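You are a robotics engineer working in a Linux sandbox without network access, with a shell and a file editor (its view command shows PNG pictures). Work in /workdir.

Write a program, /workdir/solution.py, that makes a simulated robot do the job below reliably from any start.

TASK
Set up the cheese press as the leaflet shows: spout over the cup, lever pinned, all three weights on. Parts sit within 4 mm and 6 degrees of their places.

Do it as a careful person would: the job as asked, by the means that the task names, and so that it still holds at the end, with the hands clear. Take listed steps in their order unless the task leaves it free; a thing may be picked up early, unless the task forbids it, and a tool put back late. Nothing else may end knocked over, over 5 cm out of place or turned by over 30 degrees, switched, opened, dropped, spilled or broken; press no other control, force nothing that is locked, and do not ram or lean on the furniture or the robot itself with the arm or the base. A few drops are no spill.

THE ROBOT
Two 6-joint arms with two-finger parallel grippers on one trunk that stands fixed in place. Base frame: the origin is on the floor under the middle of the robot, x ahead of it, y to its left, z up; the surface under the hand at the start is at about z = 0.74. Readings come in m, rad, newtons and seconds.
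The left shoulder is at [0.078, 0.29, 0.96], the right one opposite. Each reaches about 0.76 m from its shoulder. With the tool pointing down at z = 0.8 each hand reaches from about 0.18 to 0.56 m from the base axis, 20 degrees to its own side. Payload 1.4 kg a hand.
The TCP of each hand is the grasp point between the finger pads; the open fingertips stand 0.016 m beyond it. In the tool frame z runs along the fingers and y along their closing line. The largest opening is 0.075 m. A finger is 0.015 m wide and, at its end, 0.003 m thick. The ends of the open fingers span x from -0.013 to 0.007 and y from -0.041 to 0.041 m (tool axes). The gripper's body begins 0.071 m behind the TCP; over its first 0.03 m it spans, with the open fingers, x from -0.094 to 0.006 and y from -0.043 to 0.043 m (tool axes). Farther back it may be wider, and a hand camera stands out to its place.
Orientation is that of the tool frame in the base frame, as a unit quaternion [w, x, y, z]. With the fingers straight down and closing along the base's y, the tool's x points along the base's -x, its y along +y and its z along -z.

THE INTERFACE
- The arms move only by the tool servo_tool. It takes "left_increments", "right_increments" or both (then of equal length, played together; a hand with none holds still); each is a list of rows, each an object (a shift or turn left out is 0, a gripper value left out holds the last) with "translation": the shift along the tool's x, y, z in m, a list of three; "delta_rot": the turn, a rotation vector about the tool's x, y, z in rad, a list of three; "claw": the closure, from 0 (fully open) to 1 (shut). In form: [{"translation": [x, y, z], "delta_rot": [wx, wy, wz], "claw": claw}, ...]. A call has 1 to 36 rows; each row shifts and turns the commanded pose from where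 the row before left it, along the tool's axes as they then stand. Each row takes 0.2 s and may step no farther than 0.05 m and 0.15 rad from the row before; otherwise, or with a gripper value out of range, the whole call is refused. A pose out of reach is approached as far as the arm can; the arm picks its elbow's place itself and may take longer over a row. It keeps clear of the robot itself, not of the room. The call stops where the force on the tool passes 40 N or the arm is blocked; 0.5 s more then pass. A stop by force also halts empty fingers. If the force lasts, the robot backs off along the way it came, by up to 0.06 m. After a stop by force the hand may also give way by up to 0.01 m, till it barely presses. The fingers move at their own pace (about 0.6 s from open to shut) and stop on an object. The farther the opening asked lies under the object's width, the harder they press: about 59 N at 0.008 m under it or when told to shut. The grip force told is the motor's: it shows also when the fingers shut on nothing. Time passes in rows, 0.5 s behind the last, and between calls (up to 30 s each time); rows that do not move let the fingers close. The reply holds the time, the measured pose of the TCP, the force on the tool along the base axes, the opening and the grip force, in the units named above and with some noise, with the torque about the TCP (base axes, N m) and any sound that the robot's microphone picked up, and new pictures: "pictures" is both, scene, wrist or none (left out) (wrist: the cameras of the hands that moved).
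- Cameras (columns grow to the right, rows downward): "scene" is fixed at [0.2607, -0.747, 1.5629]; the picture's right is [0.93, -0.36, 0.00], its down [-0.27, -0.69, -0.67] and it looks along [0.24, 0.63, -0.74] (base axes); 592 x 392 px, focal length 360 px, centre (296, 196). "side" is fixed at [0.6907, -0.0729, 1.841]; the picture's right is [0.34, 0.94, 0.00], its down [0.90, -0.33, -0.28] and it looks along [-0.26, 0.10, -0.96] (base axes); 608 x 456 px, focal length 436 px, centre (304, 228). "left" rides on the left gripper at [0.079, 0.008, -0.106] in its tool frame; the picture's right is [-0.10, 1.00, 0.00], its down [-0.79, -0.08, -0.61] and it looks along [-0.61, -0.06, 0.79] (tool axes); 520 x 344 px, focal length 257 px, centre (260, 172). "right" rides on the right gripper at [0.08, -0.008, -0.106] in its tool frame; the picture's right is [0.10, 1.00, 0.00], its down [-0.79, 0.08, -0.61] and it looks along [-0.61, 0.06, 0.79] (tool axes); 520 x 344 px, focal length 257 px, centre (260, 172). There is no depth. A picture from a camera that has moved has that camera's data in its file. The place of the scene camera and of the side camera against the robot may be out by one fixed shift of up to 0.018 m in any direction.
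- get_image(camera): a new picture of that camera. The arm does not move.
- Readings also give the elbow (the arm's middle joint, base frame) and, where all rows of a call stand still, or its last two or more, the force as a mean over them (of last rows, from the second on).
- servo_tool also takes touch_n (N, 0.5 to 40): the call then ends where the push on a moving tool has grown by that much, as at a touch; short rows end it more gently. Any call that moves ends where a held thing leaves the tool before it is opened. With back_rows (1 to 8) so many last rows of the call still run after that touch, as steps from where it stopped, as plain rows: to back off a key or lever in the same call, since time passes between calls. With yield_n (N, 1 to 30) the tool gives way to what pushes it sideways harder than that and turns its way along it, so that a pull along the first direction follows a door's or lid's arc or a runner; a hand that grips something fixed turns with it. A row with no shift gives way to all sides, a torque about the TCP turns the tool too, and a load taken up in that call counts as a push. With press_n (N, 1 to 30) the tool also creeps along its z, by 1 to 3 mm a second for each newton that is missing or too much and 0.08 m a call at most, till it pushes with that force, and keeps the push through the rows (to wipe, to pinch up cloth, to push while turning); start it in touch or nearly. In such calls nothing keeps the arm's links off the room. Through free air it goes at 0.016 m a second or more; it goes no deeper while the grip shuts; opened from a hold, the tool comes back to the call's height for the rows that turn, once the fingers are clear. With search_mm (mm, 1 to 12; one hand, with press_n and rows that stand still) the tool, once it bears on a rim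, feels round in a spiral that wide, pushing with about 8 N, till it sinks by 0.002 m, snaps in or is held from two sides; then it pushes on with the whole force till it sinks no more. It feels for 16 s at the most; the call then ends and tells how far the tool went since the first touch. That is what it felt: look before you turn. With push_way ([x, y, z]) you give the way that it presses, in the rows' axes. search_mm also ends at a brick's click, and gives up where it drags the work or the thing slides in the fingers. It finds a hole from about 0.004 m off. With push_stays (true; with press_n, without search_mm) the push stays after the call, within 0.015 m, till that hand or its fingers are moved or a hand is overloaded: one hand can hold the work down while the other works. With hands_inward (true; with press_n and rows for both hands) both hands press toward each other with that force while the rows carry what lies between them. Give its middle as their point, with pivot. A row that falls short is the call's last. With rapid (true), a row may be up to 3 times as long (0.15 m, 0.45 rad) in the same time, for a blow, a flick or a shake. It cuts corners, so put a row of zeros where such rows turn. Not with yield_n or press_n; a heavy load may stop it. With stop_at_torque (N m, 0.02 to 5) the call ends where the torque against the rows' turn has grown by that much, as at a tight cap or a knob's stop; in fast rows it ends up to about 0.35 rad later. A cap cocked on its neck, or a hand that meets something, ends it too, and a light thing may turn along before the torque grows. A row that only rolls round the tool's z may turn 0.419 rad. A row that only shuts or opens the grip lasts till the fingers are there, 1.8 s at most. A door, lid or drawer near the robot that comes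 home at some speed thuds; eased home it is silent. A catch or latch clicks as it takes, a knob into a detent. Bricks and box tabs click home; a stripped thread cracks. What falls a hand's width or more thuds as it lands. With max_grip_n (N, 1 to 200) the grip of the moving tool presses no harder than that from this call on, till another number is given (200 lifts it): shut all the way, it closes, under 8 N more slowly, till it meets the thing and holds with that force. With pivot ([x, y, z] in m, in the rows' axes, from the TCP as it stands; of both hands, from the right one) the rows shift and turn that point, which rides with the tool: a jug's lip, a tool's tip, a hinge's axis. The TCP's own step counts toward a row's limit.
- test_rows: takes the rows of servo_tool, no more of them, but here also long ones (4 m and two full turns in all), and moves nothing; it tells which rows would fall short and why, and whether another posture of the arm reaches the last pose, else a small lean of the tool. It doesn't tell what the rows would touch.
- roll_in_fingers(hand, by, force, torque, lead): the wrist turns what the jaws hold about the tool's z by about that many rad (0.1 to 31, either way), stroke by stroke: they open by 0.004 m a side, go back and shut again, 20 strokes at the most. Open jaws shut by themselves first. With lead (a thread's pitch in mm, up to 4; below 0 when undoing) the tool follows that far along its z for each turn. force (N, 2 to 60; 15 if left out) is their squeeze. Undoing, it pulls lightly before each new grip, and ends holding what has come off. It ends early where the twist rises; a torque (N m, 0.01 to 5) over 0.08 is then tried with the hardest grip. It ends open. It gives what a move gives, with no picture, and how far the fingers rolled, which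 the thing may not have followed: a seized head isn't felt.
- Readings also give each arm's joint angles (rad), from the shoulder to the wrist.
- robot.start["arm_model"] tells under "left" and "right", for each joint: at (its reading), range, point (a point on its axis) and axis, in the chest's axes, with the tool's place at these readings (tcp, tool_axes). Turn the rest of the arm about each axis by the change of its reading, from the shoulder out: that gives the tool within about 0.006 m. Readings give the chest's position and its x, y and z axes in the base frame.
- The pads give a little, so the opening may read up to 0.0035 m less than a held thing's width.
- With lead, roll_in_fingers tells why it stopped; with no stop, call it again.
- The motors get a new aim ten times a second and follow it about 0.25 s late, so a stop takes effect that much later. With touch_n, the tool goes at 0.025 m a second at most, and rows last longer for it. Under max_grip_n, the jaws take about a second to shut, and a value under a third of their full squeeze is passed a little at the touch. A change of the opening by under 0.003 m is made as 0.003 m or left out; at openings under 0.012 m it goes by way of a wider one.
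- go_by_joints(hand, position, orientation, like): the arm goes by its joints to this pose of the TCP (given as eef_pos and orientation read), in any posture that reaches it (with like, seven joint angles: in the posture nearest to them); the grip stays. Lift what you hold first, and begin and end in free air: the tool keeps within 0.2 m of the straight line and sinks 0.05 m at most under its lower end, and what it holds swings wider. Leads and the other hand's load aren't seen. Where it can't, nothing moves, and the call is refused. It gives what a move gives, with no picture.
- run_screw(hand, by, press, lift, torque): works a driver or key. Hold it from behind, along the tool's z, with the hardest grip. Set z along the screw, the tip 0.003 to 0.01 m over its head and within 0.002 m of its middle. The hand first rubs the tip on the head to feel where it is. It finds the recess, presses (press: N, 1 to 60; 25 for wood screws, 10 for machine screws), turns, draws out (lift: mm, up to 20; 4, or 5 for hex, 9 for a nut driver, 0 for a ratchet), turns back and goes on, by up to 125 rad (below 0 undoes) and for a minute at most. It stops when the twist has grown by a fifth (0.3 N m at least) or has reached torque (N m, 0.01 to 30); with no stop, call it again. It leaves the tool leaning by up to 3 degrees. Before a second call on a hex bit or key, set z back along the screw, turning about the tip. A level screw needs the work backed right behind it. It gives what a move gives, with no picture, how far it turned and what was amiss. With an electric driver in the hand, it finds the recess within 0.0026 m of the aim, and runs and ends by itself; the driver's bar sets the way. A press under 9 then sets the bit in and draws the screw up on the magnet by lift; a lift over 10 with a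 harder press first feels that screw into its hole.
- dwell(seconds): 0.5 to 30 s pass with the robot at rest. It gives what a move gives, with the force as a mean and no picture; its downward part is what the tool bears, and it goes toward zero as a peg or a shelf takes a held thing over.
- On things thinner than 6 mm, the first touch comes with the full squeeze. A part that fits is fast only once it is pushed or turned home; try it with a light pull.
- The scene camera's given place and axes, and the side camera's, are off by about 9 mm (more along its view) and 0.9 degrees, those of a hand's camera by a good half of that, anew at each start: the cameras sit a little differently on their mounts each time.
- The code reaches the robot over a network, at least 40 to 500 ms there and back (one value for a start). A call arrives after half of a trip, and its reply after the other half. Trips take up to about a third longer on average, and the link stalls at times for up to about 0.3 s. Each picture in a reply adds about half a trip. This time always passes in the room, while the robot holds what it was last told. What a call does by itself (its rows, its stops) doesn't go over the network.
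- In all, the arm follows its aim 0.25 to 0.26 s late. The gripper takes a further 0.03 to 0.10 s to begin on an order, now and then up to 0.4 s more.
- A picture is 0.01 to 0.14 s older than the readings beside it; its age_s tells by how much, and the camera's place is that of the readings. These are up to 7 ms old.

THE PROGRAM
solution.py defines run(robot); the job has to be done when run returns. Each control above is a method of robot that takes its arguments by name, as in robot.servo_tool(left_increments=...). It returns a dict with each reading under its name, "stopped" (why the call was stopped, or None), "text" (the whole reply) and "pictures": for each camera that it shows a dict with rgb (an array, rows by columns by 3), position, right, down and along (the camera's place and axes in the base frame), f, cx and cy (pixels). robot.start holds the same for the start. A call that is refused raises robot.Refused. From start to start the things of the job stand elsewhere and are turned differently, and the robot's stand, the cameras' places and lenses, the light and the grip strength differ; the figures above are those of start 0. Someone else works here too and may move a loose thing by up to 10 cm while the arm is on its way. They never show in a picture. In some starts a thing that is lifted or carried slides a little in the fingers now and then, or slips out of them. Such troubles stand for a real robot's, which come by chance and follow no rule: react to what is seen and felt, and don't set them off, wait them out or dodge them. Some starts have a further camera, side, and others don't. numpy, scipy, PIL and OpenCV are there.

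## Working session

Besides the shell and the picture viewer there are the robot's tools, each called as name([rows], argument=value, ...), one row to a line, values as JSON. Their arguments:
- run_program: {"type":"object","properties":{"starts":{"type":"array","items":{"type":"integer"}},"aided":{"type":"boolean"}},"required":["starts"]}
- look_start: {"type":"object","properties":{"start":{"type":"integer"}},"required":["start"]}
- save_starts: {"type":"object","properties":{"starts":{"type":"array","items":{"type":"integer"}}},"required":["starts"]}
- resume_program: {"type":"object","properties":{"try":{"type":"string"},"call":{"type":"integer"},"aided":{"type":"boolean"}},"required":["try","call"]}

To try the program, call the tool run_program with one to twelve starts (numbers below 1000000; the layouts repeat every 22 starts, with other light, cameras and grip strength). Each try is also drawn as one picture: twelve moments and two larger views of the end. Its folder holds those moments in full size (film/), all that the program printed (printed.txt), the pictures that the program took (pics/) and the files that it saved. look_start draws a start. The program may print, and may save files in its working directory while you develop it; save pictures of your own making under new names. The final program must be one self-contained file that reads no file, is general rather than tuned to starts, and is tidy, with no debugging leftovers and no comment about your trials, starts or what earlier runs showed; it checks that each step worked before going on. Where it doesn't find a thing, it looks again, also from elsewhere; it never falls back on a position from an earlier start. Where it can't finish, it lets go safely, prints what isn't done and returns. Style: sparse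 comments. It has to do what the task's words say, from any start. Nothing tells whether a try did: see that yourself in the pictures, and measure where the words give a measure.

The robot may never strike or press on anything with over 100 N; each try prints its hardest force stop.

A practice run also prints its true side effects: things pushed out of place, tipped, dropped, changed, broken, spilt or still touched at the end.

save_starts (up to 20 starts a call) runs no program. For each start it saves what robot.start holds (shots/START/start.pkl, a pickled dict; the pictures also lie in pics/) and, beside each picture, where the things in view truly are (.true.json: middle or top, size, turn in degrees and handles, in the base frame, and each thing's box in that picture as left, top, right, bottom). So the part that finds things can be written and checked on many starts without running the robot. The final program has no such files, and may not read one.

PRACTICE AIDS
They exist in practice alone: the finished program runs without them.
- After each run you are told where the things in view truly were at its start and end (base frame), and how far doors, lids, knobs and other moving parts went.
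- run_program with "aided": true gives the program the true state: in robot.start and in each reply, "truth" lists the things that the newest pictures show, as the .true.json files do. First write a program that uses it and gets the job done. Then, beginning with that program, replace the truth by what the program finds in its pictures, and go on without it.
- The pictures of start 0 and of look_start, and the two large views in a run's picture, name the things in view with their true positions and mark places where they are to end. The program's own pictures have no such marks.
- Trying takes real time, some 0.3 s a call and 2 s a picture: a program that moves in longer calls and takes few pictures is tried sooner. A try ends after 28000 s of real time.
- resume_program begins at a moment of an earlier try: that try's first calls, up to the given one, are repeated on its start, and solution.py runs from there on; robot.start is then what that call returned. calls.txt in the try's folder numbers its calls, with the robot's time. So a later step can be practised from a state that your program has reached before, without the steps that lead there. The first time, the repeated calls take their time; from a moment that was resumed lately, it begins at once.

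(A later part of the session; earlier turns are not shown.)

```bash
cd /workdir; cat src/j_job.py
```

```text
# ------------------------------------------------------------------ the job

class Step:
    """Where a part belongs on its support, how deep it goes in and with how much play; in mm and degrees."""

    def __init__(self, name, support, at, depth, play, marks=((0, 0, 0),), way=-Z, lean=0, watched=False, squeeze=200):
        self.name, self.support, self.at, self.way = name, support, shift(*at), way
        self.depth, self.play, self.marks = depth * MM, play * MM, np.array(marks) * MM
        self.lean, self.watched, self.squeeze = lean * DEG, watched, squeeze


STEPS = [
    Step('cup', 'base', (0, -113, 5.5), 4.2, 2.0, squeeze=14),
    Step('pan', 'base', (0, 0, 48), 7, 1.3),
    Step('mold', 'pan', (0, 0, 4.5), 4.5, 1.3),
    Step('follower', 'mold', (0, 0, 37.3), 21.5, 2),
    Step('post', 'base', (90, 0, 26), 22, 1.5, [(0, -17, 0), (0, 17, 0)], lean=6.5, watched=True),
    Step('bar', 'base', (0, 0, 140), 68, 1.5, [(-90, 0, 0), (90, 0, 0)], watched=True),
    Step('plunger', 'bar', (0, 0, -16.5), 34.5, 1.5, [(-10, 0, 0), (10, 0, 0)], lean=6.5),
    Step('lever', 'base', (56, 0, 177), 31, 1.5, [(-146, 0, 0), (34, 0, 0)], watched=True),
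    Step('pin', 'base', (-90, -8, 187), 42, 1.2, [(0, 33, 0), (0, 13, 0)], Y, watched=True),
    Step('spindle', 'lever', (145, 0, 1), 19, 1.2, lean=9, watched=True),
    *[Step(f'weight {n + 1}', 'spindle', (0, 0, 22 + 15 * n), 58 - 15 * n, 1.8) for n in range(3)]]
HOVER, LIFT = 0.022, 0.045 * UP
LEVER = Step('lever', 'base', (56, 0, 177), 0, 0, [(-146, 0, 10)])


class Fit:
    """A held part on its way into its place."""

    stride, nudging = 11 * MM, 2.5

    def __init__(self, job, thing, step, berth):
        self.job, self.thing, self.step, self.berth = job, thing, step, berth
        self.arm, self.other = thing.holder, job.world.other(thing.holder)
        self.support, self.watched = job.world.things[step.support], False
        self.turn = thing.turns[turn_of(inv(berth.grip @ thing.local) @ thing.turns).argmin()]
        self.axes = job.seat(step)[:3, :3]
        self.way = self.axes @ step.way

    def target(self, gap, offset=EYE):
        return self.job.seat(self.step, gap) @ offset @ self.turn @ inv(self.thing.local)

    @property
    def marks(self):
        return apply(self.thing.local @ inv(self.turn), self.step.marks)

    @property
    def gap(self):
        return -(apply(inv(self.job.seat(self.step)) @ self.arm.tool, self.marks) - self.step.marks).mean(0) @ self.step.way

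    def line_up(self, gap, within, most, offset=EYE):
        weights = np.eye(3) - 0.75 * bool(gap) * np.outer(self.way, self.way)
        self.job.bring(self.arm, self.target(gap, offset), within, self.marks, most, weights)

    def move(self, gap, offset=EYE, push=0.0, sideways=np.zeros(3)):
        return {self.arm: (self.target(gap, offset), push * self.way + self.axes @ sideways, self.marks.mean(0))}

    def observe(self):
        """Looks at the part and its support; tells whether the part was seen."""
        lever = self.job.world.things['lever']
        self.support.unsettle((0.15, 0.15, 0.05), (0.02, 0.02, 0.05))
        if self.thing.kind in ('spindle', 'weight'):
            lever.loosen(spread(0.1, (0.3, 0.3, 0.05)), lever.pose @ shift(-100, 0, 10))
        wanted = [self.support] + [self.other.held] * bool(self.other.held)
        seen = self.job.watch_load(self.arm, *wanted)
        return self.watched and self.thing in self.job.look(self.other, self.thing, *wanted) or seen

    def tip_in(self):
        """Leans the part so that a corner dips into the hole, and slides it against the far walls."""
        depth, arm = self.step.depth, self.arm
        sides = unit(grid((-1, 1), (-1, 1), (0,)))
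        leans = nudge(np.c_[0 * sides, np.cross(Z, sides) * self.step.lean])
        Q = arm.solve(self.target(depth, leans))
        k = np.argmin(np.minimum(strain(Q) + crowding(Room(arm).clearance(Q)), 50) + arm.world.random.random(4))
        start = pose(-sides[k] * (1.8 * MM + 0.1 * np.abs(self.step.marks).max())) @ leans[k]
        self.line_up(depth + 6 * MM, MM, 4, start)
        self.job.shove([self.move(depth - 4 * MM, start), self.move(depth - 2 * MM, start, 2)])
        self.job.shove([self.move(depth - 2 * MM, leans[k], 2, 4 * sides[k]),
                        self.move(depth - 5 * MM, between(EYE, leans[k], 2)[0], 3)])
        return self.gap < depth - 3 * MM

    def sway(self, gap, push, side):
        """A move that swings the part's tip to one side, about the mouth of the hole."""
        step = self.step
        mouth = pose(step.marks.mean(0) - step.way * max(step.depth - gap, 0))
        swing = nudge(np.r_[0, 0, 0, np.cross(step.way, side) * 1.5 * DEG])
        return self.move(gap, mouth @ swing @ inv(mouth), push, self.nudging * side)

    def press(self, push, wiggle=False):
        gap, across = self.gap - np.sign(push) * 2 * MM, np.cross(self.step.way, X)
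        angles = self.arm.world.random.uniform(0, 7) + 1.05 * np.arange(8 * wiggle)
        moves = [self.sway(gap, push, math.cos(a) * across + math.sin(a) * X) for a in angles]
        self.job.shove(moves + [self.sway(gap, push, 0 * X)], 0.006)
        self.job.shove([self.sway(self.gap - np.sign(push) * MM, 0, 0 * X)], 0.006)

    def slide(self, goal, patience=4):
        """Moves the part in or out, pressing and wiggling where it sticks; tells whether it got to that gap."""
        sign, stalls = np.sign(self.gap - goal), 0
        for _ in range(24):
            before, lead = self.gap, self.arm.lead
            left = sign * (before - goal)
            if left < 2.5 * MM or stalls > patience:
                break
            if stalls:
                self.press(sign * max(stalls, 2), stalls > 1)
                stalls = 0 if sign * (before - self.gap) > 1.5 * MM else stalls + 1
            else:
                stride = min(self.stride, max(6 * MM, left - 3 * MM), left + 2 * MM)
                self.job.glide(self.arm, self.target(before - sign * stride), 0.5, 4 * MM)
                if sign * (before - self.gap) < 0.4 * stride:
                    self.arm.lead, stalls = lead, 1
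        return left < 2.5 * MM

    def sink(self):
        home = self.slide(0)
        if home:
            self.press(1.5)
        return home

    def prepare(self, again):
        if self.step.watched or again:
            self.watched |= self.job.spot(self.other, self.thing, self.step, self.job.seat(self.step, self.step.depth) @ self.turn)

    def enter(self):
        step = self.step
        self.line_up(step.depth + 9 * MM, 2 * MM, 2)
        if not self.observe():
            self.job.unsure = True
            raise Trouble('it is not seen in the hand')
        lead = self.arm.lead
        if not step.lean:
            self.line_up(step.depth + 4 * MM, 0.5 * step.play, 5)
        if not step.lean or self.tip_in():
            self.sink()
        for last in (False, True):
            self.arm.lead = lead
            self.job.glide(self.arm, self.arm.tool, 0)
            self.observe()
            if last or not 3 * MM < self.gap < step.depth - 3 * MM or not self.sink():
                return self.gap < 3 * MM

    def withdraw(self):
        """Draws the part out again, or leaves it where it is stuck."""
        with suppress(Trouble):
            if self.slide(self.step.depth + 6 * MM):
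                return self.job.glide(self.arm, self.target(self.step.depth + HOVER), 0.3, 0.008)
        self.job.set_free(self.arm, self.berth, self.job.world.base)
        raise Trouble('it is stuck')

    def run(self):
        job = self.job
        job.travel(self.arm, self.arm.solve(self.target(self.step.depth + HOVER)))
        seen = self.observe()
        for attempt in range(4):
            try:
                self.prepare(attempt or not seen)
                if self.enter():
                    break
            except Trouble:
                if not self.arm.emptied and self.gap < self.step.depth + 3 * MM:
                    self.withdraw()
                raise
            self.withdraw()
        else:
            raise Trouble('it does not go in')
        job.set_free(self.arm, self.berth, self.support)
        seen = [self.thing in job.look(arm, self.thing, self.support) for arm in (self.arm, self.other)[:1 + self.watched]]
        if not (any(seen) and job.in_place(self.thing, self.step)):
            self.thing.unsettle(1.5, 2)
            self.thing.known = bool(job.look_over([self.thing], self.support, 2))


class PinFit(Fit):
    """Once the pin is in the front prong, the other hand holds the lever level until the pin has passed through it."""

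    stride, nudging = 8 * MM, 1.5

    def observe(self):
        self.job.cradle()
        return super().observe()

    def take_lever(self):
        job, lever = self.job, self.job.world.things['lever']
        room = Room(self.other, [lever], self.arm.solve(self.target(0)))
        fits = berths(self.other, lever, lever.pose, grips_for(lever), 0.01 * UP, room=room)
        cost = fits.cost + 6 * np.abs(fits.grip[:, 0, 3] + 0.1) + job.dislike(lever.pose @ fits.grip)
        if np.isinf(cost.min()):
            raise Trouble('the lever cannot be held')
        job.take(self.other, lever, some(fits, cost.argmin()), 200)
        self.lever = Fit(job, lever, LEVER, self.other.berth)

    def lever_offset(self, right, up):
        """Moves the lever's hole by some millimetres; the lever rocks on the plunger."""
        return shift(right - 56) @ rot(1, up / 90) @ shift(56)

    def sway(self, gap, push, side):
        move = super().sway(gap, push, side)
        if self.other.held:
            move.update(self.lever.move(0, self.tap @ self.lever_offset(2 * side[0], 2 * side[2]), 0, -1.2 * side))
        return move

    def thread(self):
        """Tries the lever at its reckoned place and round it, until the pin passes."""
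        self.observe()
        self.take_lever()
        for n, tap in enumerate(((0, 0), (0, 0), (0, -2), (0, 2), (2, 0), (-2, 0))):
            self.tap = self.lever_offset(*tap)
            for _ in range(1 if n else 2):
                self.observe()
                self.lever.line_up(0, 0.6 * MM, 4, self.tap)
            if self.slide(19 * MM, 3) or self.gap < 24 * MM:
                break
            self.slide(34 * MM, 3)
        self.job.set_free(self.other, self.other.berth, self.job.world.base)
        self.lever.thing.fitted = True
        self.prepare(True)
        self.observe()
        return self.gap < 28 * MM

    def sink(self):
        return (self.gap < 28 * MM or self.slide(33.5 * MM) and self.thread()) and super().sink()


class Job(Pilot):
    unsure, shunned, reason = False, (), 'it would not stay'

    def seat(self, step, gap=0.0):
        T = self.world.things[step.support].pose @ pose(-gap * step.way) @ step.at
        if step.support in ('pan', 'mold'):
            T = pose(np.r_[self.world.base.pose[:2, 3] - T[:2, 3], 0] / 2) @ T
        return T

    def misfit(self, thing, step):
        """How far a part is from its place, by what angle it leans and by what angle it is turned."""
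        off = inv(self.seat(step)) @ thing.pose
        axis = 1 if thing.kind == 'pin' else 2
        centre = np.zeros(3) if thing.kind == 'pan' else thing.shape.middle
        return (norm(apply(off, centre) - centre), math.acos(min(off[axis, axis], 1)),
                turn_of(off @ thing.turns).min() if len(thing.turns) < 3 else 0.0)

    def in_place(self, thing, step, within=3.5 * MM):
        far, lean, turn = self.misfit(thing, step)
        return (thing.known and far < within + 4 * MM * (thing.kind == 'lever') and turn < 5 * DEG
                and lean < (3 if step.depth < 8 * MM else 5.5) * DEG)

    def cradle(self):
        """Takes in that the forks keep the lever in line."""
        self.world.assume(self.world.things['lever'], self.world.base, self.seat(LEVER), spread((50, 0.6, 50), (2, 20, 0.3)))

    def settle(self, thing, step):
        """Takes in that a part is in its place."""
        thing.fitted, seat = True, self.seat(step)
        thing.attach(self.world.things[step.support])
        if thing.kind == 'lever':
            self.cradle()
        elif thing.kind not in ('pin', 'spindle'):
            level = seat @ thing.turns[turn_of(inv(thing.pose) @ seat @ thing.turns).argmin()]
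            self.world.assume(thing, thing.parent, level, spread((step.play / MM,) * 2 + (1,), (0.5, 0.5, 90)))

    def dislike(self, tools):
        """A cost for the poses near those at which a grip has just failed."""
        return sum(1.5 * ((turn_of(inv(T) @ tools) < 0.3) & (norm(T[:3, 3] - tools[:, :3, 3], axis=1) < 0.03)) for T in self.shunned)

    def take(self, arm, thing, berth, squeeze):
        """Goes round a thing, watching it on the way, and grips it; a hand that holds it lets go."""
        def target(gap):
            return thing.pose @ pose(gap * berth.way) @ berth.grip

        planned, seen, giver = target(0), False, thing.holder
        self.shunned += planned,
        self.travel(arm, arm.solve(target(STANDOFF)), berth.opening)
        for gap, within in ((0.02, 3 * MM), (0, 1.3 * MM)):
            seen |= thing in self.look(arm, thing)
            off = twist_of(inv(planned) @ target(0))
            if not thing.known or norm(off[:3]) > 7 * MM or norm(off[3:]) > 9 * DEG:
                if gap == 0:
                    self.glide(arm, pose(planned[:3, :3] @ inv(berth.grip)[:3, :3] @ berth.way * STANDOFF) @ planned)
                self.shunned = ()
                raise Trouble('it has moved')
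            if not seen:
                thing.known = bool(thing.holder) or thing.fitted
                raise Trouble('it is not to be seen')
            self.bring(arm, target(gap), within)
        self.grip(arm, 0, max_grip_n=squeeze)
        T = thing.pose
        if not -5.5 * MM < arm.width - berth.width < 4 * MM:
            self.let_go(arm, berth, T)
            thing.unsettle(5, 5)
            raise Trouble('the grip is amiss')
        if giver:
            self.grip(giver, giver.berth.opening, max_grip_n=200)
            giver.held = None
        self.hold(arm, thing, berth)
        self.shunned = ()
        if giver:
            self.let_go(giver, giver.berth, T)

    def hold(self, arm, thing, berth):
        """Takes in that the thing is now centred between this hand's fingers."""
        thing.attach(arm)
        thing.local = thing.local @ berth.grip @ inv(berth.held)
        thing.loosen(spread((1, 2.5, 1), (2.5, 2, 2.5)), arm.tool)
        A = adjoint(berth.held)
        slack_y = 1.5 if berth.width < 6 * MM else 0.4
        self.world.assume(thing, arm, arm.tool @ inv(berth.held), A @ spread((8, slack_y, 8), (3 * slack_y, 20, 3 * slack_y)) @ A.T)
        arm.held, arm.gripped, arm.berth, thing.fitted = thing, arm.width, berth, False

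    def let_go(self, arm, berth, T):
        """Opens the fingers and draws them back from a thing at the pose T."""
        self.grip(arm, berth.opening, max_grip_n=200)
        self.glide(arm, pose(T[:3, :3] @ berth.way * STANDOFF) @ arm.tool)

    def watch_load(self, arm, *others):
        """Tells whether the held thing is seen."""
        thing = arm.held
        if arm.emptied:
            raise Trouble('it has slipped out')
        return thing in self.look(arm, thing, self.world.base, *others) or regain(self.views[-1], thing)

    def spot(self, arm, thing, step, T):
        """Brings the free hand's camera to where it best sees the part meet its support."""
        world, worker = self.world, thing.holder
        support, marks = world.things[step.support], apply(T, step.marks)
        lateral, centre = np.eye(3) - 0.7 * np.outer(*[support.pose[:3, :3] @ step.way] * 2), marks.mean(0)
        shifts = np.concatenate([lateral @ np.c_[np.eye(3), -skew(mark - centre)] for mark in marks])

        def information(eye):
            doubt = 0
            for each, turn in ((thing, 15), (support, 0.3)):
                sight = eye.sight(each.shape, each.pose, eye.screens(each), 200)
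                A = sight.rates(np.zeros(6))[2] @ adjoint(inv(each.pose) @ pose(centre))
                weight = 0.05 * sight.weight * np.exp(-(cdist(apply(each.pose, sight.rows[:, 0]), marks).min(1) / 0.055) ** 2)
                doubt = doubt + np.linalg.inv(A.T @ (A * weight[:, None]) + np.linalg.inv(spread(10, turn)))
            return np.linalg.inv(doubt)

        own = information(Eye(world, worker, worker.tool, worker.width)) + np.linalg.inv(spread(2, 2))
        path = worker.solve(np.array([self.seat(step, gap) for gap in (0, step.depth / 2)]) @ inv(self.seat(step)) @ T @ inv(thing.local))
        path = path[slack(path) > 0]
        beads = body_beads(worker.frames(path), WIDEST).reshape(-1, 3)
        return self.view_from(
            arm, viewpoints(arm, marks, 0.15, 0.34),
            lambda eye, _: 1 / np.trace(shifts @ np.linalg.solve(own + information(eye), shifts.T)),
            (beads, np.tile(GIRTH, len(path))) if len(path) else None)

    def set_free(self, arm, berth, parent=None):
        thing, arm.held = arm.held, None
        T = arm.tool @ inv(berth.grip)
        self.glide(arm, arm.tool, 0)
        thing.attach(parent)
        thing.unsettle(1, 1.5)
        self.let_go(arm, berth, T)

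    def put_down(self, arm, thing, T, berth):
        """Sets the held thing on the table at the pose T."""
        turn = berth.grip @ thing.local
        self.travel(arm, arm.solve(shift(z=35) @ T @ berth.grip))
        self.watch_load(arm)
        self.bring(arm, shift(z=8) @ T @ turn @ inv(thing.local), 2 * MM)
        self.glide(arm, shift(z=-6) @ T @ turn @ inv(thing.local), 0, 4 * MM)
        self.set_free(arm, berth)
        lay_down(thing, 3)
        if thing not in self.look(arm, thing):
            thing.known = False
            self.seek(thing, thing.middle)

    def hand_over(self, giver, thing, move, squeeze):
        self.travel(giver, giver.solve(move.at @ inv(thing.local)))
        self.watch_load(giver)
        giver.berth = move.berth
        self.take(self.world.other(giver), thing, move.second, squeeze)

    def advance(self, thing, step, aside):
        """Makes the next move that brings a part nearer to its place, or aside; tells whether it has been laid aside."""
        world, seat = self.world, self.seat(step)
        carry = -(seat[:3, :3] @ step.way) * (step.depth + HOVER)
        lodged = world.things[step.support].fitted or step.support == 'base'
        lift = carry if lodged and norm(thing.pose[:3, 3] - seat[:3, 3]) < step.depth + 0.01 else LIFT
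        fitters = [] if aside or self.unsure else [world.left] if thing.kind == 'pin' else world.arms
        move = plan(thing, seat, carry, lift, fitters, self.dislike)
        if not move:
            thing.known = bool(thing.holder)
            raise Trouble('no way to grip it')
        arm = move.arm
        self.park(world.other(arm))
        if not thing.holder:
            self.take(arm, thing, move.first, step.squeeze)
            self.glide(arm, pose(lift) @ arm.tool, 0.5, 0.01)
            self.watch_load(arm)
        elif move.kind == 'relay':
            self.put_down(arm, thing, move.at, move.berth)
            self.unsure = False
            return aside
        elif move.kind == 'handover':
            self.hand_over(arm, thing, move, step.squeeze)
        else:
            (PinFit if thing.kind == 'pin' else Fit)(self, thing, step, move.berth).run()
            if not self.in_place(thing, step):
                raise Trouble('it is not in its place')
        return False

    def mount(self, step, aside=False):
        """Brings a part to its place, or out of the way, whatever happens to it meanwhile."""
        thing, troubles, self.shunned = self.world.things[step.name], 0, ()
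        for _ in range(24):
            try:
                for needed in (self.world.base, thing):
                    if not needed.known:
                        self.seek(needed, needed.middle if needed.middle[2] > 0.7 else None)
                if not aside and not thing.holder and self.in_place(thing, step):
                    self.settle(thing, step)
                    return True
                if self.advance(thing, step, aside):
                    return True
            except Trouble as trouble:
                self.recover(thing, trouble)
                troubles += 1
            if troubles > (2 if aside and not thing.holder else 9):
                break
        return False

    def recover(self, thing, trouble):
        self.reason = trouble
        for arm in self.world.arms:
            held = arm.held
            if held and arm.emptied:
                held.attach(None)
                arm.held, held.known, self.unsure = None, False, False
            elif held and held is not thing:
                with suppress(Trouble):
                    self.set_free(arm, arm.berth, self.world.base)
                held.fitted = True

    def loose(self):
        return [(step, thing) for step in STEPS for thing in [self.world.things[step.name]] if thing.known and not thing.fitted]

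    def clear_the_way(self):
        """Lays aside the parts that the growing press would put out of reach."""
        world, places, built, gone = self.world, {'base': self.world.base.pose}, [], []

        def effort(thing, *imagined):
            costs = []
            for arm in world.arms:
                room = Room(arm, [thing] + gone * bool(imagined), world.other(arm).home)
                room.shapes += imagined
                grips, first = pickups(arm, thing, LIFT, room=room)
                costs.append((grips.costs + first.cost).min())
            return min(costs)

        for step in STEPS:
            thing = world.things[step.name]
            if built and thing.known and not thing.fitted and norm(thing.middle - world.base.middle) < 0.36:
                if effort(thing, *built) > effort(thing) + 3:
                    self.mount(step, True)
            places[step.name] = places[step.support] @ step.at
            built.append((thing.shape, places[step.name]))
            gone.append(thing)

    def unburden(self, thing):
        """Lays aside what lies on a part."""
        for step, other in self.loose():
            if thing.known and other is not thing:
                P = apply(pose(np.outer((0.3, 0.6, 1), LIFT)) @ thing.pose, thing.shape.probes)
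                if gaps_to(other.shape, other.pose, P, 0).min() < 0:
                    self.mount(step, True)

    def look_over(self, things, beside, least=1):
        """Looks at some things from fresh places, until each was seen so many times; gives those that were seen."""
        counts = dict.fromkeys(things, 0)

        def rate(eye, _):
            return sum(min(eye.sight(t.shape, t.pose, eye.screens(t), 40).weight.sum(), 300) ** 0.5 for t in wanted)

        for arm in self.world.arms * 2:
            wanted = [thing for thing in things if counts[thing] < least and thing.known]
            if wanted:
                self.park(self.world.other(arm))
                if self.view_from(arm, viewpoints(arm, [t.middle for t in wanted], 0.2, 0.34), rate, most=30):
                    for thing in set(self.look(arm, beside, *wanted)) & set(wanted):
                        counts[thing] += 1
        return [thing for thing in things if counts[thing] and thing.known]

    def inspect(self):
        """Looks the press over; a part that is not in its place counts as loose again."""
        things = [self.world.things[step.name] for step in STEPS]
        for thing in things:
            thing.unsettle(0.3, 0.2)
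        seen = self.look_over(things, self.world.base)
        for step, thing in zip(STEPS, things):
            thing.known = thing in seen
            thing.fitted = self.in_place(thing, step, 5 * MM)

    def assemble(self):
        things = [self.world.things[step.name] for step in STEPS]
        self.clear_the_way()
        for _ in range(3):
            for n, (step, thing) in enumerate(zip(STEPS, things)):
                if not thing.fitted:
                    if n and any(later.fitted for later in things[n:]):
                        raise Trouble(f'the {step.name} has shifted')
                    self.unburden(thing)
                    if not self.mount(step):
                        raise Trouble(f'{step.name}: {self.reason}')
            self.inspect()
            if all(thing.fitted for thing in things):
                return

    def finish(self):
        """Lays down whatever is still held and takes the hands away."""
        for step in STEPS:
            if self.world.things[step.name].holder:
                self.mount(step, True)
        for arm in self.world.arms * 2:
            with suppress(Trouble):
                if arm.held:
                    self.set_free(arm, arm.berth)
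                self.park(arm)


def run(robot):
    job = Job(robot)
    try:
        job.survey()
        job.assemble()
    except Trouble as trouble:
        print('Stopped:', trouble)
    job.finish()
    missing = [step.name for step in STEPS if not job.world.things[step.name].fitted]
    print('Not done: ' + ', '.join(missing) if missing else 'The press is set up.')
```

```bash
cd /workdir; cat src/i_pilot.py src/g_room.py
```

```text
# ------------------------------------------------------- moving and looking

MOST_LEAD = np.r_[[0.016] * 3, [0.06] * 3]


def apart(A, B):
    """Shift and turn from A to B, along the room's axes."""
    return np.r_[B[:3, 3] - A[:3, 3], twist_of(B @ inv(A))[3:]]


def led(T, lead):
    return pose(T[..., :3, 3] + lead[..., :3], nudge(lead)[..., :3, :3] @ T[..., :3, :3])


def within_limits(arm, poses):
    return chain(arm.side, np.clip(joints_for(arm.side, np.array(poses)), LOW + 0.02, HIGH - 0.02))[6]


def viewpoints(arm, points, near, far, n=5000):
    """Postures in which the camera has one of the points in the free part of its picture."""
    random = arm.world.random
    H = heading(*random.uniform((-120, 0, -110), (120, 105, 110), (n, 3)).T)
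    spots = unit(np.c_[random.uniform((-0.5, -0.45), (0.5, -0.12), (n, 2)), np.ones(n)]) * random.uniform(near, far, (n, 1))
    spots = (H[:, :3, :3] @ apply(arm.camera.local, spots)[..., None])[..., 0]
    Q = arm.solve(pose(random.choice(points, n) - spots) @ H)
    return Q[(slack(Q) > 0.2) & (np.abs(Q[:, 4] - HALF) < 1.0)]


class Pilot:
    def __init__(self, robot):
        self.robot, self.world = robot, World(robot.start)
        self.views = []

    def servo(self, paths, opening=None, **options):
        """Plays the commanded poses of one arm or both, and comes to rest."""
        paths, rows = {arm: np.concatenate([[arm.command], within_limits(arm, poses)]) for arm, poses in paths.items()}, {}
        for arm, poses in paths.items():
            rows[arm] = [{'translation': t[:3].tolist(), 'delta_rot': t[3:].tolist()}
                         for t in twist_of(inv(poses[:-1]) @ poses[1:])] + [{}]
            if opening is not None:
                rows[arm][0]['claw'] = float(np.clip(1 - opening / WIDEST, 0, 1))
        for part in np.array_split(np.arange(len(poses)), 1 + (len(poses) - 1) // 36):
            try:
                reply = self.robot.servo_tool(**{arm.name + '_increments': [rows[arm][i] for i in part] for arm in rows}, **options)
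            except self.robot.Refused as refusal:
                raise Trouble(refusal)
            fault = reply['stopped'] or any('reach' in key for key in reply) and 'out of reach'
            for arm in self.world.arms:
                arm.width = reply[arm.name + '_width']
            for arm, poses in paths.items():
                arm.read(reply, joints_for(arm.side, poses[part]))
                arm.command = poses[min(part[-1] + 1, len(poses) - 1)]
                if fault:
                    arm.command, arm.lead, arm.drag = arm.reading, np.zeros(6), np.zeros(6)
            if fault:
                raise Trouble(fault)

    def grip(self, arm, opening, **options):
        self.servo({arm: [arm.command]}, opening, **options)

    def travel(self, arm, goal, opening=None, make_way=True):
        """Goes by a free way to a posture."""
        width, other = arm.width if opening is None else opening, self.world.other(arm)
        if slack(goal) <= 0:
            raise Trouble('out of reach')
        stops = route(arm, goal, width)
        if stops is None and make_way and not other.held and not other.parked:
            self.travel(other, other.home, WIDEST, False)
            stops = route(arm, goal, width)
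        if stops is None:
            raise Trouble('no free way')
        Q = np.concatenate([np.linspace(a, b, 30, endpoint=False) for a, b in zip([arm.q] + stops, stops)] + [[goal]])
        T = chain(arm.side, Q)[6]
        tips = apply(T @ arm.held.local, arm.held.shape.skin[:4]) if arm.held else T[:, None, :3, 3]
        effort = np.maximum.reduce([norm(np.diff(T[:, :3, 3], axis=0), axis=1) / 0.032,
                                    norm(np.diff(tips, axis=0), axis=2).max(1) / 0.04,
                                    turn_of(inv(T[:-1]) @ T[1:]) / 0.11, np.abs(np.diff(Q, axis=0)).max(1) / 0.12])
        done = np.r_[0, np.cumsum(effort)]
        effort = effort * (1 + np.exp(-done[:-1]) + 1.5 * np.exp(done[1:] - done[-1])) * (1.25 if arm.held else 1)
        done = np.r_[0, np.cumsum(effort + 1e-9)]
        times = np.linspace(0, done[-1], 2 + int(done[-1]))[1:]
        Q = np.stack([np.interp(times, done, column) for column in Q.T], 1)
        fading = np.outer(np.exp(-times / 4), apart(arm.aim(arm.q), arm.command))
        try:
            self.servo({arm: led(arm.aim(Q), fading)}, opening)
        except Trouble:
            arm.barred.append(Q[min(norm(Q - arm.q, axis=1).argmin() + 2, len(Q) - 1)])
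            raise
        arm.barred = []
        arm.lead = np.clip(0.7 * apart(arm.aim(arm.q), arm.command), -MOST_LEAD / 2, MOST_LEAD / 2)

    def park(self, arm):
        if not arm.held and not arm.parked:
            self.travel(arm, arm.home, WIDEST)

    def shove(self, moves, step=0.004):
        """Moves tools straight through true poses, at each of which they push with a force at a point of theirs."""
        paths = {arm: [arm.command] for arm in moves[0]}
        for move in moves:
            aims = {arm: led(arm.aim(arm.solve(T), *push), arm.lead) for arm, (T, *push) in move.items()}
            change = norm(np.reshape([apart(paths[arm][-1], aims[arm]) for arm in aims], (-1, 2, 3)), axis=2)
            for arm, aim in aims.items():
                paths[arm] += list(between(paths[arm][-1], aim, 1 + int((change / (step, 0.06)).max())))
        self.servo({arm: poses[1:] for arm, poses in paths.items()})

    def glide(self, arm, T, learn=0.7, step=0.014):
        """Moves the tool straight toward a true pose, and learns by how much the command has to lead."""
        self.shove([{arm: (T,)}], step)
        arm.lead = np.clip(arm.lead + learn * (apart(arm.aim(arm.q), arm.command) - arm.lead), -MOST_LEAD, MOST_LEAD)

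    def bring(self, arm, T, within, marks=np.zeros((1, 3)), most=4, weights=np.ones((3, 3)) * np.eye(3)):
        """Glides until the marks, given in the tool's frame, are near enough to where the pose T has them."""
        for _ in range(most):
            miss = norm((apply(arm.tool, marks) - apply(T, marks)) @ weights, axis=1).max()
            if miss < within and turn_of(inv(T) @ arm.tool) < 1.2 * DEG:
                return
            self.glide(arm, T)
        if norm(arm.tool[:3, 3] - T[:3, 3]) > 0.012:
            raise Trouble('the hand is held up')

    def snap(self, arm):
        view = View(self.world, arm, self.robot.get_image(camera=arm.name)['pictures'][arm.name])
        self.views = self.views[-11:] + [view]
        return view

    def follow(self, view, thing, closely):
        """Tracks a thing in a picture, allowing for some slip if it isn't just where it was."""
        if thing.holder:
            thing.loosen(spread((0.3, 0.05, 0.3), (0.1, 0.4, 0.1)), thing.holder.tool)
            slip = finger_slip(thing)
        else:
            turn, lift = min(12, 0.6 / thing.shape.radius), 0.1 if thing is self.world.base else 1
            slip = about_middle(thing.shape, thing.pose, spread((7, 7, 1.5 * lift), (lift, lift, turn)))
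            slip *= 0.06 if thing.fitted else 1
        return track(view, thing, slip, 0.78 if closely else 0.35)

    def look(self, arm, *wanted):
        """Takes a picture and brings the known things up to date; gives those that were seen."""
        view, seen = self.snap(arm), []
        eye = view.pose[:3, 3]
        things = sorted(self.world.known(), key=lambda t: norm(t.middle - eye) / t.shape.radius ** 0.5)
        for thing in things:
            if thing in wanted or len(seen) < 6 and norm(thing.middle - eye) < 0.55:
                state = self.follow(view, thing, thing in wanted)
                seen += [thing] * bool(state)
                gone = state is False and (thing in wanted or len(view.shows(thing.middle[None], [])))
                if gone and not thing.holder and not thing.fitted:
                    self.mislay(thing)
        view.pose = arm.camera.pose
        return seen

    def mislay(self, thing):
        thing.known = False

    def view_from(self, arm, Q, rate, keep_off=None, most=70):
        """Goes to the free posture among Q that has the best rating; tells whether there was one."""
        Q = Q[:600]
        Q = Q[Room(arm).clearance(Q, WIDEST) > 0.024]
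        if keep_off is not None and len(Q):
            Q = Q[gaps_between(body_beads(arm.frames(Q), WIDEST), GIRTH, *keep_off) > 0.026]
        Q = Q[:most]
        rates = np.array([rate(Eye(self.world, arm, T, WIDEST), q) for T, q in zip(arm.frames(Q)[6], Q)])
        rates = rates * np.exp(-0.08 * norm((Q - arm.q) * PACE, axis=1))
        for i in np.argsort(-rates)[:3]:
            if rates[i] > 0:
                with suppress(Trouble):
                    self.travel(arm, Q[i], WIDEST, False)
                    return True
        return False

    def overhead(self, arm, points, near, far):
        """Viewpoints at which the hand stays above anything that may stand on the table."""
        Q = viewpoints(arm, points, near, far, 9000)
        T = arm.frames(Q)[6]
        return Q[(lowest(arm, Q) > CRUISE + 0.01) & (T[:, 0, 3] < 0.62) & (T[:, 2, 2] < -0.6)]

    def calibrate(self, arm):
        """Learns the arm's errors from the base of the press, seen in unlike postures."""
        base, used = self.world.base, []

        def rate(eye, q):
            novelty = min([1.3] + [norm((q - p) * (0.7, 1, 1, 1, 1.3, 1)) for p in used])
            return min(eye.sight(base.shape, base.pose, eye.screens(base), 60).weight.sum(), 700) * novelty

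        for x, y, yaw, pitch in ((0.4, 0.08, 25, 16), (0.42, 0.02, 30, 28), (0.34, 0.14, 15, 20), (0.44, 0.2, 45, 28)) * 2:
            if not base.known:
                self.travel(arm, joints_for(arm.side, pose((x, -arm.side * y, 1.03)) @ heading(arm.side * yaw, pitch)), WIDEST)
            elif not self.view_from(arm, self.overhead(arm, [base.middle - 0.05 * UP], 0.28, 0.42), rate):
                continue
            view = self.snap(arm)
            if not (base.known and track(view, base, least=0.6)):
                base.known = False
                if not (find([view], base, roughly=True) and track(view, base)):
                    continue
                used = used[:2]
            used.append(arm.q)
            if len(used) == 5:
                break
        if len(used) < 3:
            raise Trouble('the base of the press was not found')

    def scan(self, arm, cells, wanted):
        """Takes the picture that shows most of the places which are still wanted."""
        def shown(eye):
            index = eye.shows(cells, eye.screens())
            return index, np.minimum(0.38 / norm(cells[index] - eye.pose[:3, 3], axis=1), 1.1) ** 3

        def rate(eye, _):
            index, sharpness = shown(eye)
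            return np.minimum(wanted[index], 1) @ sharpness

        points = cells[(wanted > 0.5 * wanted.max()) & (arm.side * cells[:, 1] < 0.15)]
        if not len(points) or not self.view_from(arm, self.overhead(arm, points, 0.28, 0.45), rate):
            return False
        self.look(arm)
        index, sharpness = shown(self.views[-1])
        wanted[index] *= np.exp(-0.9 * sharpness)
        return True

    def survey(self):
        world = self.world
        cells = grid(np.arange(0.19, 0.82, 0.04), np.arange(-0.56, 0.57, 0.04), [TABLE + 0.012])
        wanted, views = np.ones(len(cells)), []
        for arm in world.arms:
            find_mount(View(world, arm, self.robot.start['pictures'][arm.name]))
        self.park(world.left)
        for arm in world.arms[::-1]:
            self.calibrate(arm)
            views.append(self.views[-1])
            for _ in range(5):
                if not world.base.known:
                    self.calibrate(arm)
                if self.scan(arm, cells, wanted):
                    views.append(self.views[-1])
            self.park(arm)
        world.top = Top(views)
        things = list(world.things.values())
        for thing in things * 2:
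            if not thing.known:
                find(views, thing)
        for thing in things:
            if not thing.known:
                with suppress(Trouble):
                    self.seek(thing, earlier=views)

    def seek(self, thing, near=None, earlier=()):
        """Looks for a thing, first near where it was and then everywhere, until it is found."""
        world, views = self.world, list(earlier)
        cells = grid(np.arange(0.17, 0.86, 0.035), np.arange(-0.6, 0.61, 0.035), [TABLE + 0.012])
        cells = cells[world.top.beyond(cells) < 0]
        wanted = 0.1 + (0 * cells[:, 0] if near is None else np.exp(-(norm(cells[:, :2] - near[:2], axis=1) / 0.13) ** 2))
        if near is None and earlier:
            wanted += Clues(views, thing).hints(cells)
        for count in range(10):
            free = [arm for arm in world.arms if not arm.held]
            arm = max(free, key=lambda arm: wanted ** 2 @ np.exp(-3 * arm.side * cells[:, 1]))
            self.park(world.other(arm))
            if self.scan(arm, cells, wanted):
                views = views[-5:] + self.views[-1:]
                for other in world.things.values():
                    if not other.known:
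                        find(views if views[1:] else self.views[-2:], other, near if count < 3 and other is thing else None)
            if thing.known:
                return
        raise Trouble('it is not to be found')


# -------------------------------------------------- keeping clear of things

FAR, WALL, CRUISE = 0.035, 0.65, TABLE + 0.215
PACE = np.array([1.3, 1.2, 1.0, 0.7, 0.7, 0.5])


def gaps_to(shape, T, P, radii, far=FAR):
    """The least room between a shape at the pose T and each row of spheres."""
    off = P - apply(T, shape.middle)
    gaps = np.sqrt(np.einsum('...i,...i', off, off)) - shape.radius - radii
    near = gaps < far
    if near.any():
        Q, radii = apply(inv(T), P[near]), np.broadcast_to(radii, near.shape)[near]
        boxed = np.maximum.reduce(list((np.abs(Q - shape.middle) + shape.low - shape.middle).T))
        closer = boxed - radii < far
        boxed[closer] = shape.distance(Q[closer])
        gaps[near] = boxed - radii
    return gaps.min(-1)


def gaps_between(P, radii, others, other_radii):
    """The least room between each row of spheres and one set of other spheres."""
    gaps = np.full(P.shape[:-1], FAR)
    radii = np.broadcast_to(radii, gaps.shape)
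    low, high = others.min(0) - 0.16, others.max(0) + 0.16
    near = np.flatnonzero(((P > low) & (P < high)).all(-1))
    for part in np.array_split(near, 1 + len(near) // 10000):
        apart = cdist(P.reshape(-1, 3)[part], others) - other_radii
        gaps.flat[part] = apart.min(1) - radii.flat[part]
    return gaps.min(-1)


class Room:
    """What one arm has to keep clear of; beside is a posture in which to imagine the other arm."""

    def __init__(self, arm, without=(), beside=None):
        world, other, self.arm = arm.world, arm.world.other(arm), arm
        skipped = [*without, arm.held, None if beside is None else other.held]
        self.shapes = [(t.shape, t.pose) for t in world.known() if t not in skipped] + [(SHELF, EYE)]
        self.beads = body_beads(other.links if beside is None else other.frames(beside), other.width)

    def gaps(self, P, radii):
        above = (P[..., 2] - radii).min(-1) - TABLE
        gaps = [np.minimum(3 * above + MM, above + 8 * MM), WALL - (np.abs(P[..., 1]) + radii).max(-1)]
        gaps += [gaps_to(shape, T, P, radii) for shape, T in self.shapes]
        return np.minimum.reduce(gaps + [gaps_between(P, radii, self.beads, np.maximum(GIRTH, RADII + 6 * MM))])

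    def allowed(self, Q, width):
        """The room that the robot's own guard leaves; it goes by the readings."""
        shelf = gaps_to(SHELF, EYE, hand_beads(chain(self.arm.side, Q)[6], width), HAND[:, 3]) - 9 * MM
        return np.minimum.reduce([shelf] + [0.1 * norm((Q - q) * PACE, axis=1) - 4 * MM for q in self.arm.barred])

    def clearance(self, Q, width=None, loaded=False):
        """The least room at each posture; none where the posture can't be had."""
        gaps, valid = np.full(Q.shape[:-1], -1.0), slack(Q) > 0
        width = np.broadcast_to(self.arm.width if width is None else width, valid.shape).ravel()
        held, index = self.arm.held, np.flatnonzero(valid)
        for part in np.array_split(index, 1 + len(index) // 600) if len(index) else ():
            frames = self.arm.frames(Q.reshape(-1, 6)[part])
            P = body_beads(frames, width[part])
            room = [self.gaps(P, RADII), self.allowed(Q.reshape(-1, 6)[part], width[part]),
                    gaps_between(P[:, :LINKS], GIRTH[:LINKS], self.beads, GIRTH)]
            if loaded and held:
                T = frames[6] @ held.local
                room += [self.gaps(apply(T, held.shape.probes), MM),
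                         gaps_to(held.shape, EYE, apply(inv(T), P[:, :LINKS]), RADII[:LINKS])]
            gaps.flat[part] = np.minimum.reduce(room)
        return gaps


def lowest(arm, Q):
    """The height of the lowest point of the hand and of what it holds."""
    T = arm.frames(Q)[6]
    z = (hand_beads(T, arm.width)[..., 2] - HAND[:, 3]).min(-1)
    return np.minimum(z, apply(T @ arm.held.local, arm.held.shape.probes)[..., 2].min(-1)) if arm.held else z


class Router:
    """Finds a free way for an arm to a posture."""

    def __init__(self, arm, goal, width, margin):
        self.arm, self.width, self.margin, self.room = arm, width, margin, Room(arm)
        self.ends = np.array([arm.q, goal])
        self.given = self.room.clearance(self.ends, width, True)

    def spare(self, Q, margin):
        """How much more room there is than is needed; near the ends, as much as they have will do."""
        away = norm((Q[:, None] - self.ends) * PACE, axis=2)
        return self.room.clearance(Q, self.width, True) - np.minimum((self.given - 1.5 * MM + 0.06 * away).min(1), margin)

    def tightest(self, a, b, margin):
        Q = np.linspace(a, b, 3 + int(norm((b - a) * PACE) / 0.03))
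        spare = self.spare(Q, margin)
        return spare.min(), Q[spare.argmin()]

    def clear(self, a, b, margin=None):
        return self.tightest(a, b, margin or self.margin)[0] > 0

    def stairs(self, q):
        arm, stairs = self.arm, [q]
        tool = arm.frames(q)[6]
        while lowest(arm, stairs[-1]) < CRUISE and len(stairs) < 9:
            tool = shift(z=40) @ tool
            higher = arm.solve(tool)
            if slack(higher) < 0.08:
                higher = stairs[-1] - [0, 0.08, 0, 0, 0, 0]
                tool = arm.frames(higher)[6]
            if not self.clear(stairs[-1], higher):
                break
            stairs.append(higher)
        return stairs

    def connect(self, up, down, nodes, toll, margin):
        """The cheapest way from one flight of stairs to the other; toll is what a step costs at each height."""
        nodes, last = nodes[slack(nodes) > 0.1], len(up) + len(down) - 1
        nodes = np.r_[up, down[::-1], nodes[self.spare(nodes, margin) > 3 * MM][:400]]
        tolls, length = toll(lowest(self.arm, nodes)), cdist(nodes * PACE, nodes * PACE) + 1e-9
        cost, sure = (0.05 + length + length ** 2) * (tolls + tolls[:, None]), np.zeros(length.shape, bool)
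        for k in range(last):
            sure[k + 1, k] = sure[k, k + 1] = k + 1 != len(up)
        for _ in range(60):
            before, way = dijkstra(cost, indices=0, return_predecessors=True)[1], [last]
            while way[-1] > 0:
                way.append(before[way[-1]])
            if way[-1] < 0:
                return None
            for a, b in zip(way, way[1:]):
                spare, q = (1, None) if sure[a, b] else self.tightest(nodes[a], nodes[b], margin)
                sure[a, b] = sure[b, a] = spare > 0
                if spare <= 0:
                    off = (((nodes - q) * PACE) ** 2).sum(1)
                    along = (off[:, None] - off + length ** 2) / (2 * length)
                    t = np.clip(along, 0, length)
                    cost[~sure & (off[:, None] - 2 * t * along + t * t < (0.02 + min(-2.5 * spare, 0.12)) ** 2)] = np.inf
            if sure[way[:-1], way[1:]].all():
                return self.straightened(list(nodes[way[::-1]]), toll, margin)

    def straightened(self, way, toll, margin):
        def price(*stops):
            Q = np.concatenate([np.linspace(a, b, 8) for a, b in zip(stops, stops[1:])])
            return norm(np.diff(Q, axis=0) * PACE, axis=1) @ toll(lowest(self.arm, Q[1:]))

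        for k in range(len(way) - 2, 0, -1):
            a, via, b = way[k - 1:k + 2]
            if price(a, b) < 1.1 * price(a, via, b) and self.clear(a, b, margin):
                del way[k]
        return way[1:]

    def route(self):
        """Postures to pass, or None. The hand goes over everything, but keeps a load low where all is known."""
        arm, world, (start, goal), way, n = self.arm, self.arm.world, self.ends, None, 800
        A, B = arm.frames(self.ends)[6]
        if norm(A[:3, 3] - B[:3, 3]) < 0.08 and turn_of(inv(A) @ B) < 0.7 and self.clear(start, goal):
            return [goal]
        up, down, random = self.stairs(start), self.stairs(goal), world.random
        if arm.held and len(world.known()) == len(NAMES):
            T = arm.frames(start + random.uniform(-0.1, 1.1, (n, 1)).clip(0, 1) * (goal - start))[6]
            T[:, :2, 3] += random.normal(0, 0.09, (n, 2))
            T[:, 2, 3] += TABLE + 0.035 + 0.24 * random.random(n) ** 1.7 - lowest(arm, arm.solve(T))
            nodes = arm.solve(T[world.top.beyond(T[:, :3, 3]) < -0.05])
            way = self.connect(up, down, nodes, lambda z: 1 + ((z - TABLE) / 0.07) ** 2, 0.024)
        if not way and self.clear(up[-1], down[-1]):
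            way = up[1:] + down[::-1]
        if not way:
            nodes = up[-1] + random.uniform(-0.2, 1.2, (n, 1)) * (down[-1] - up[-1])
            nodes += random.normal(0, 0.55, (n, 6)) * random.random((n, 1)) ** 0.7
            way = self.connect(up, down, nodes, lambda z: 0.5 + np.clip((CRUISE - z) / 0.06, 0, 3), self.margin)
        return way


def route(arm, goal, width):
    return Router(arm, goal, width, 0.016).route() or Router(arm, goal, width, 0.008).route()
```

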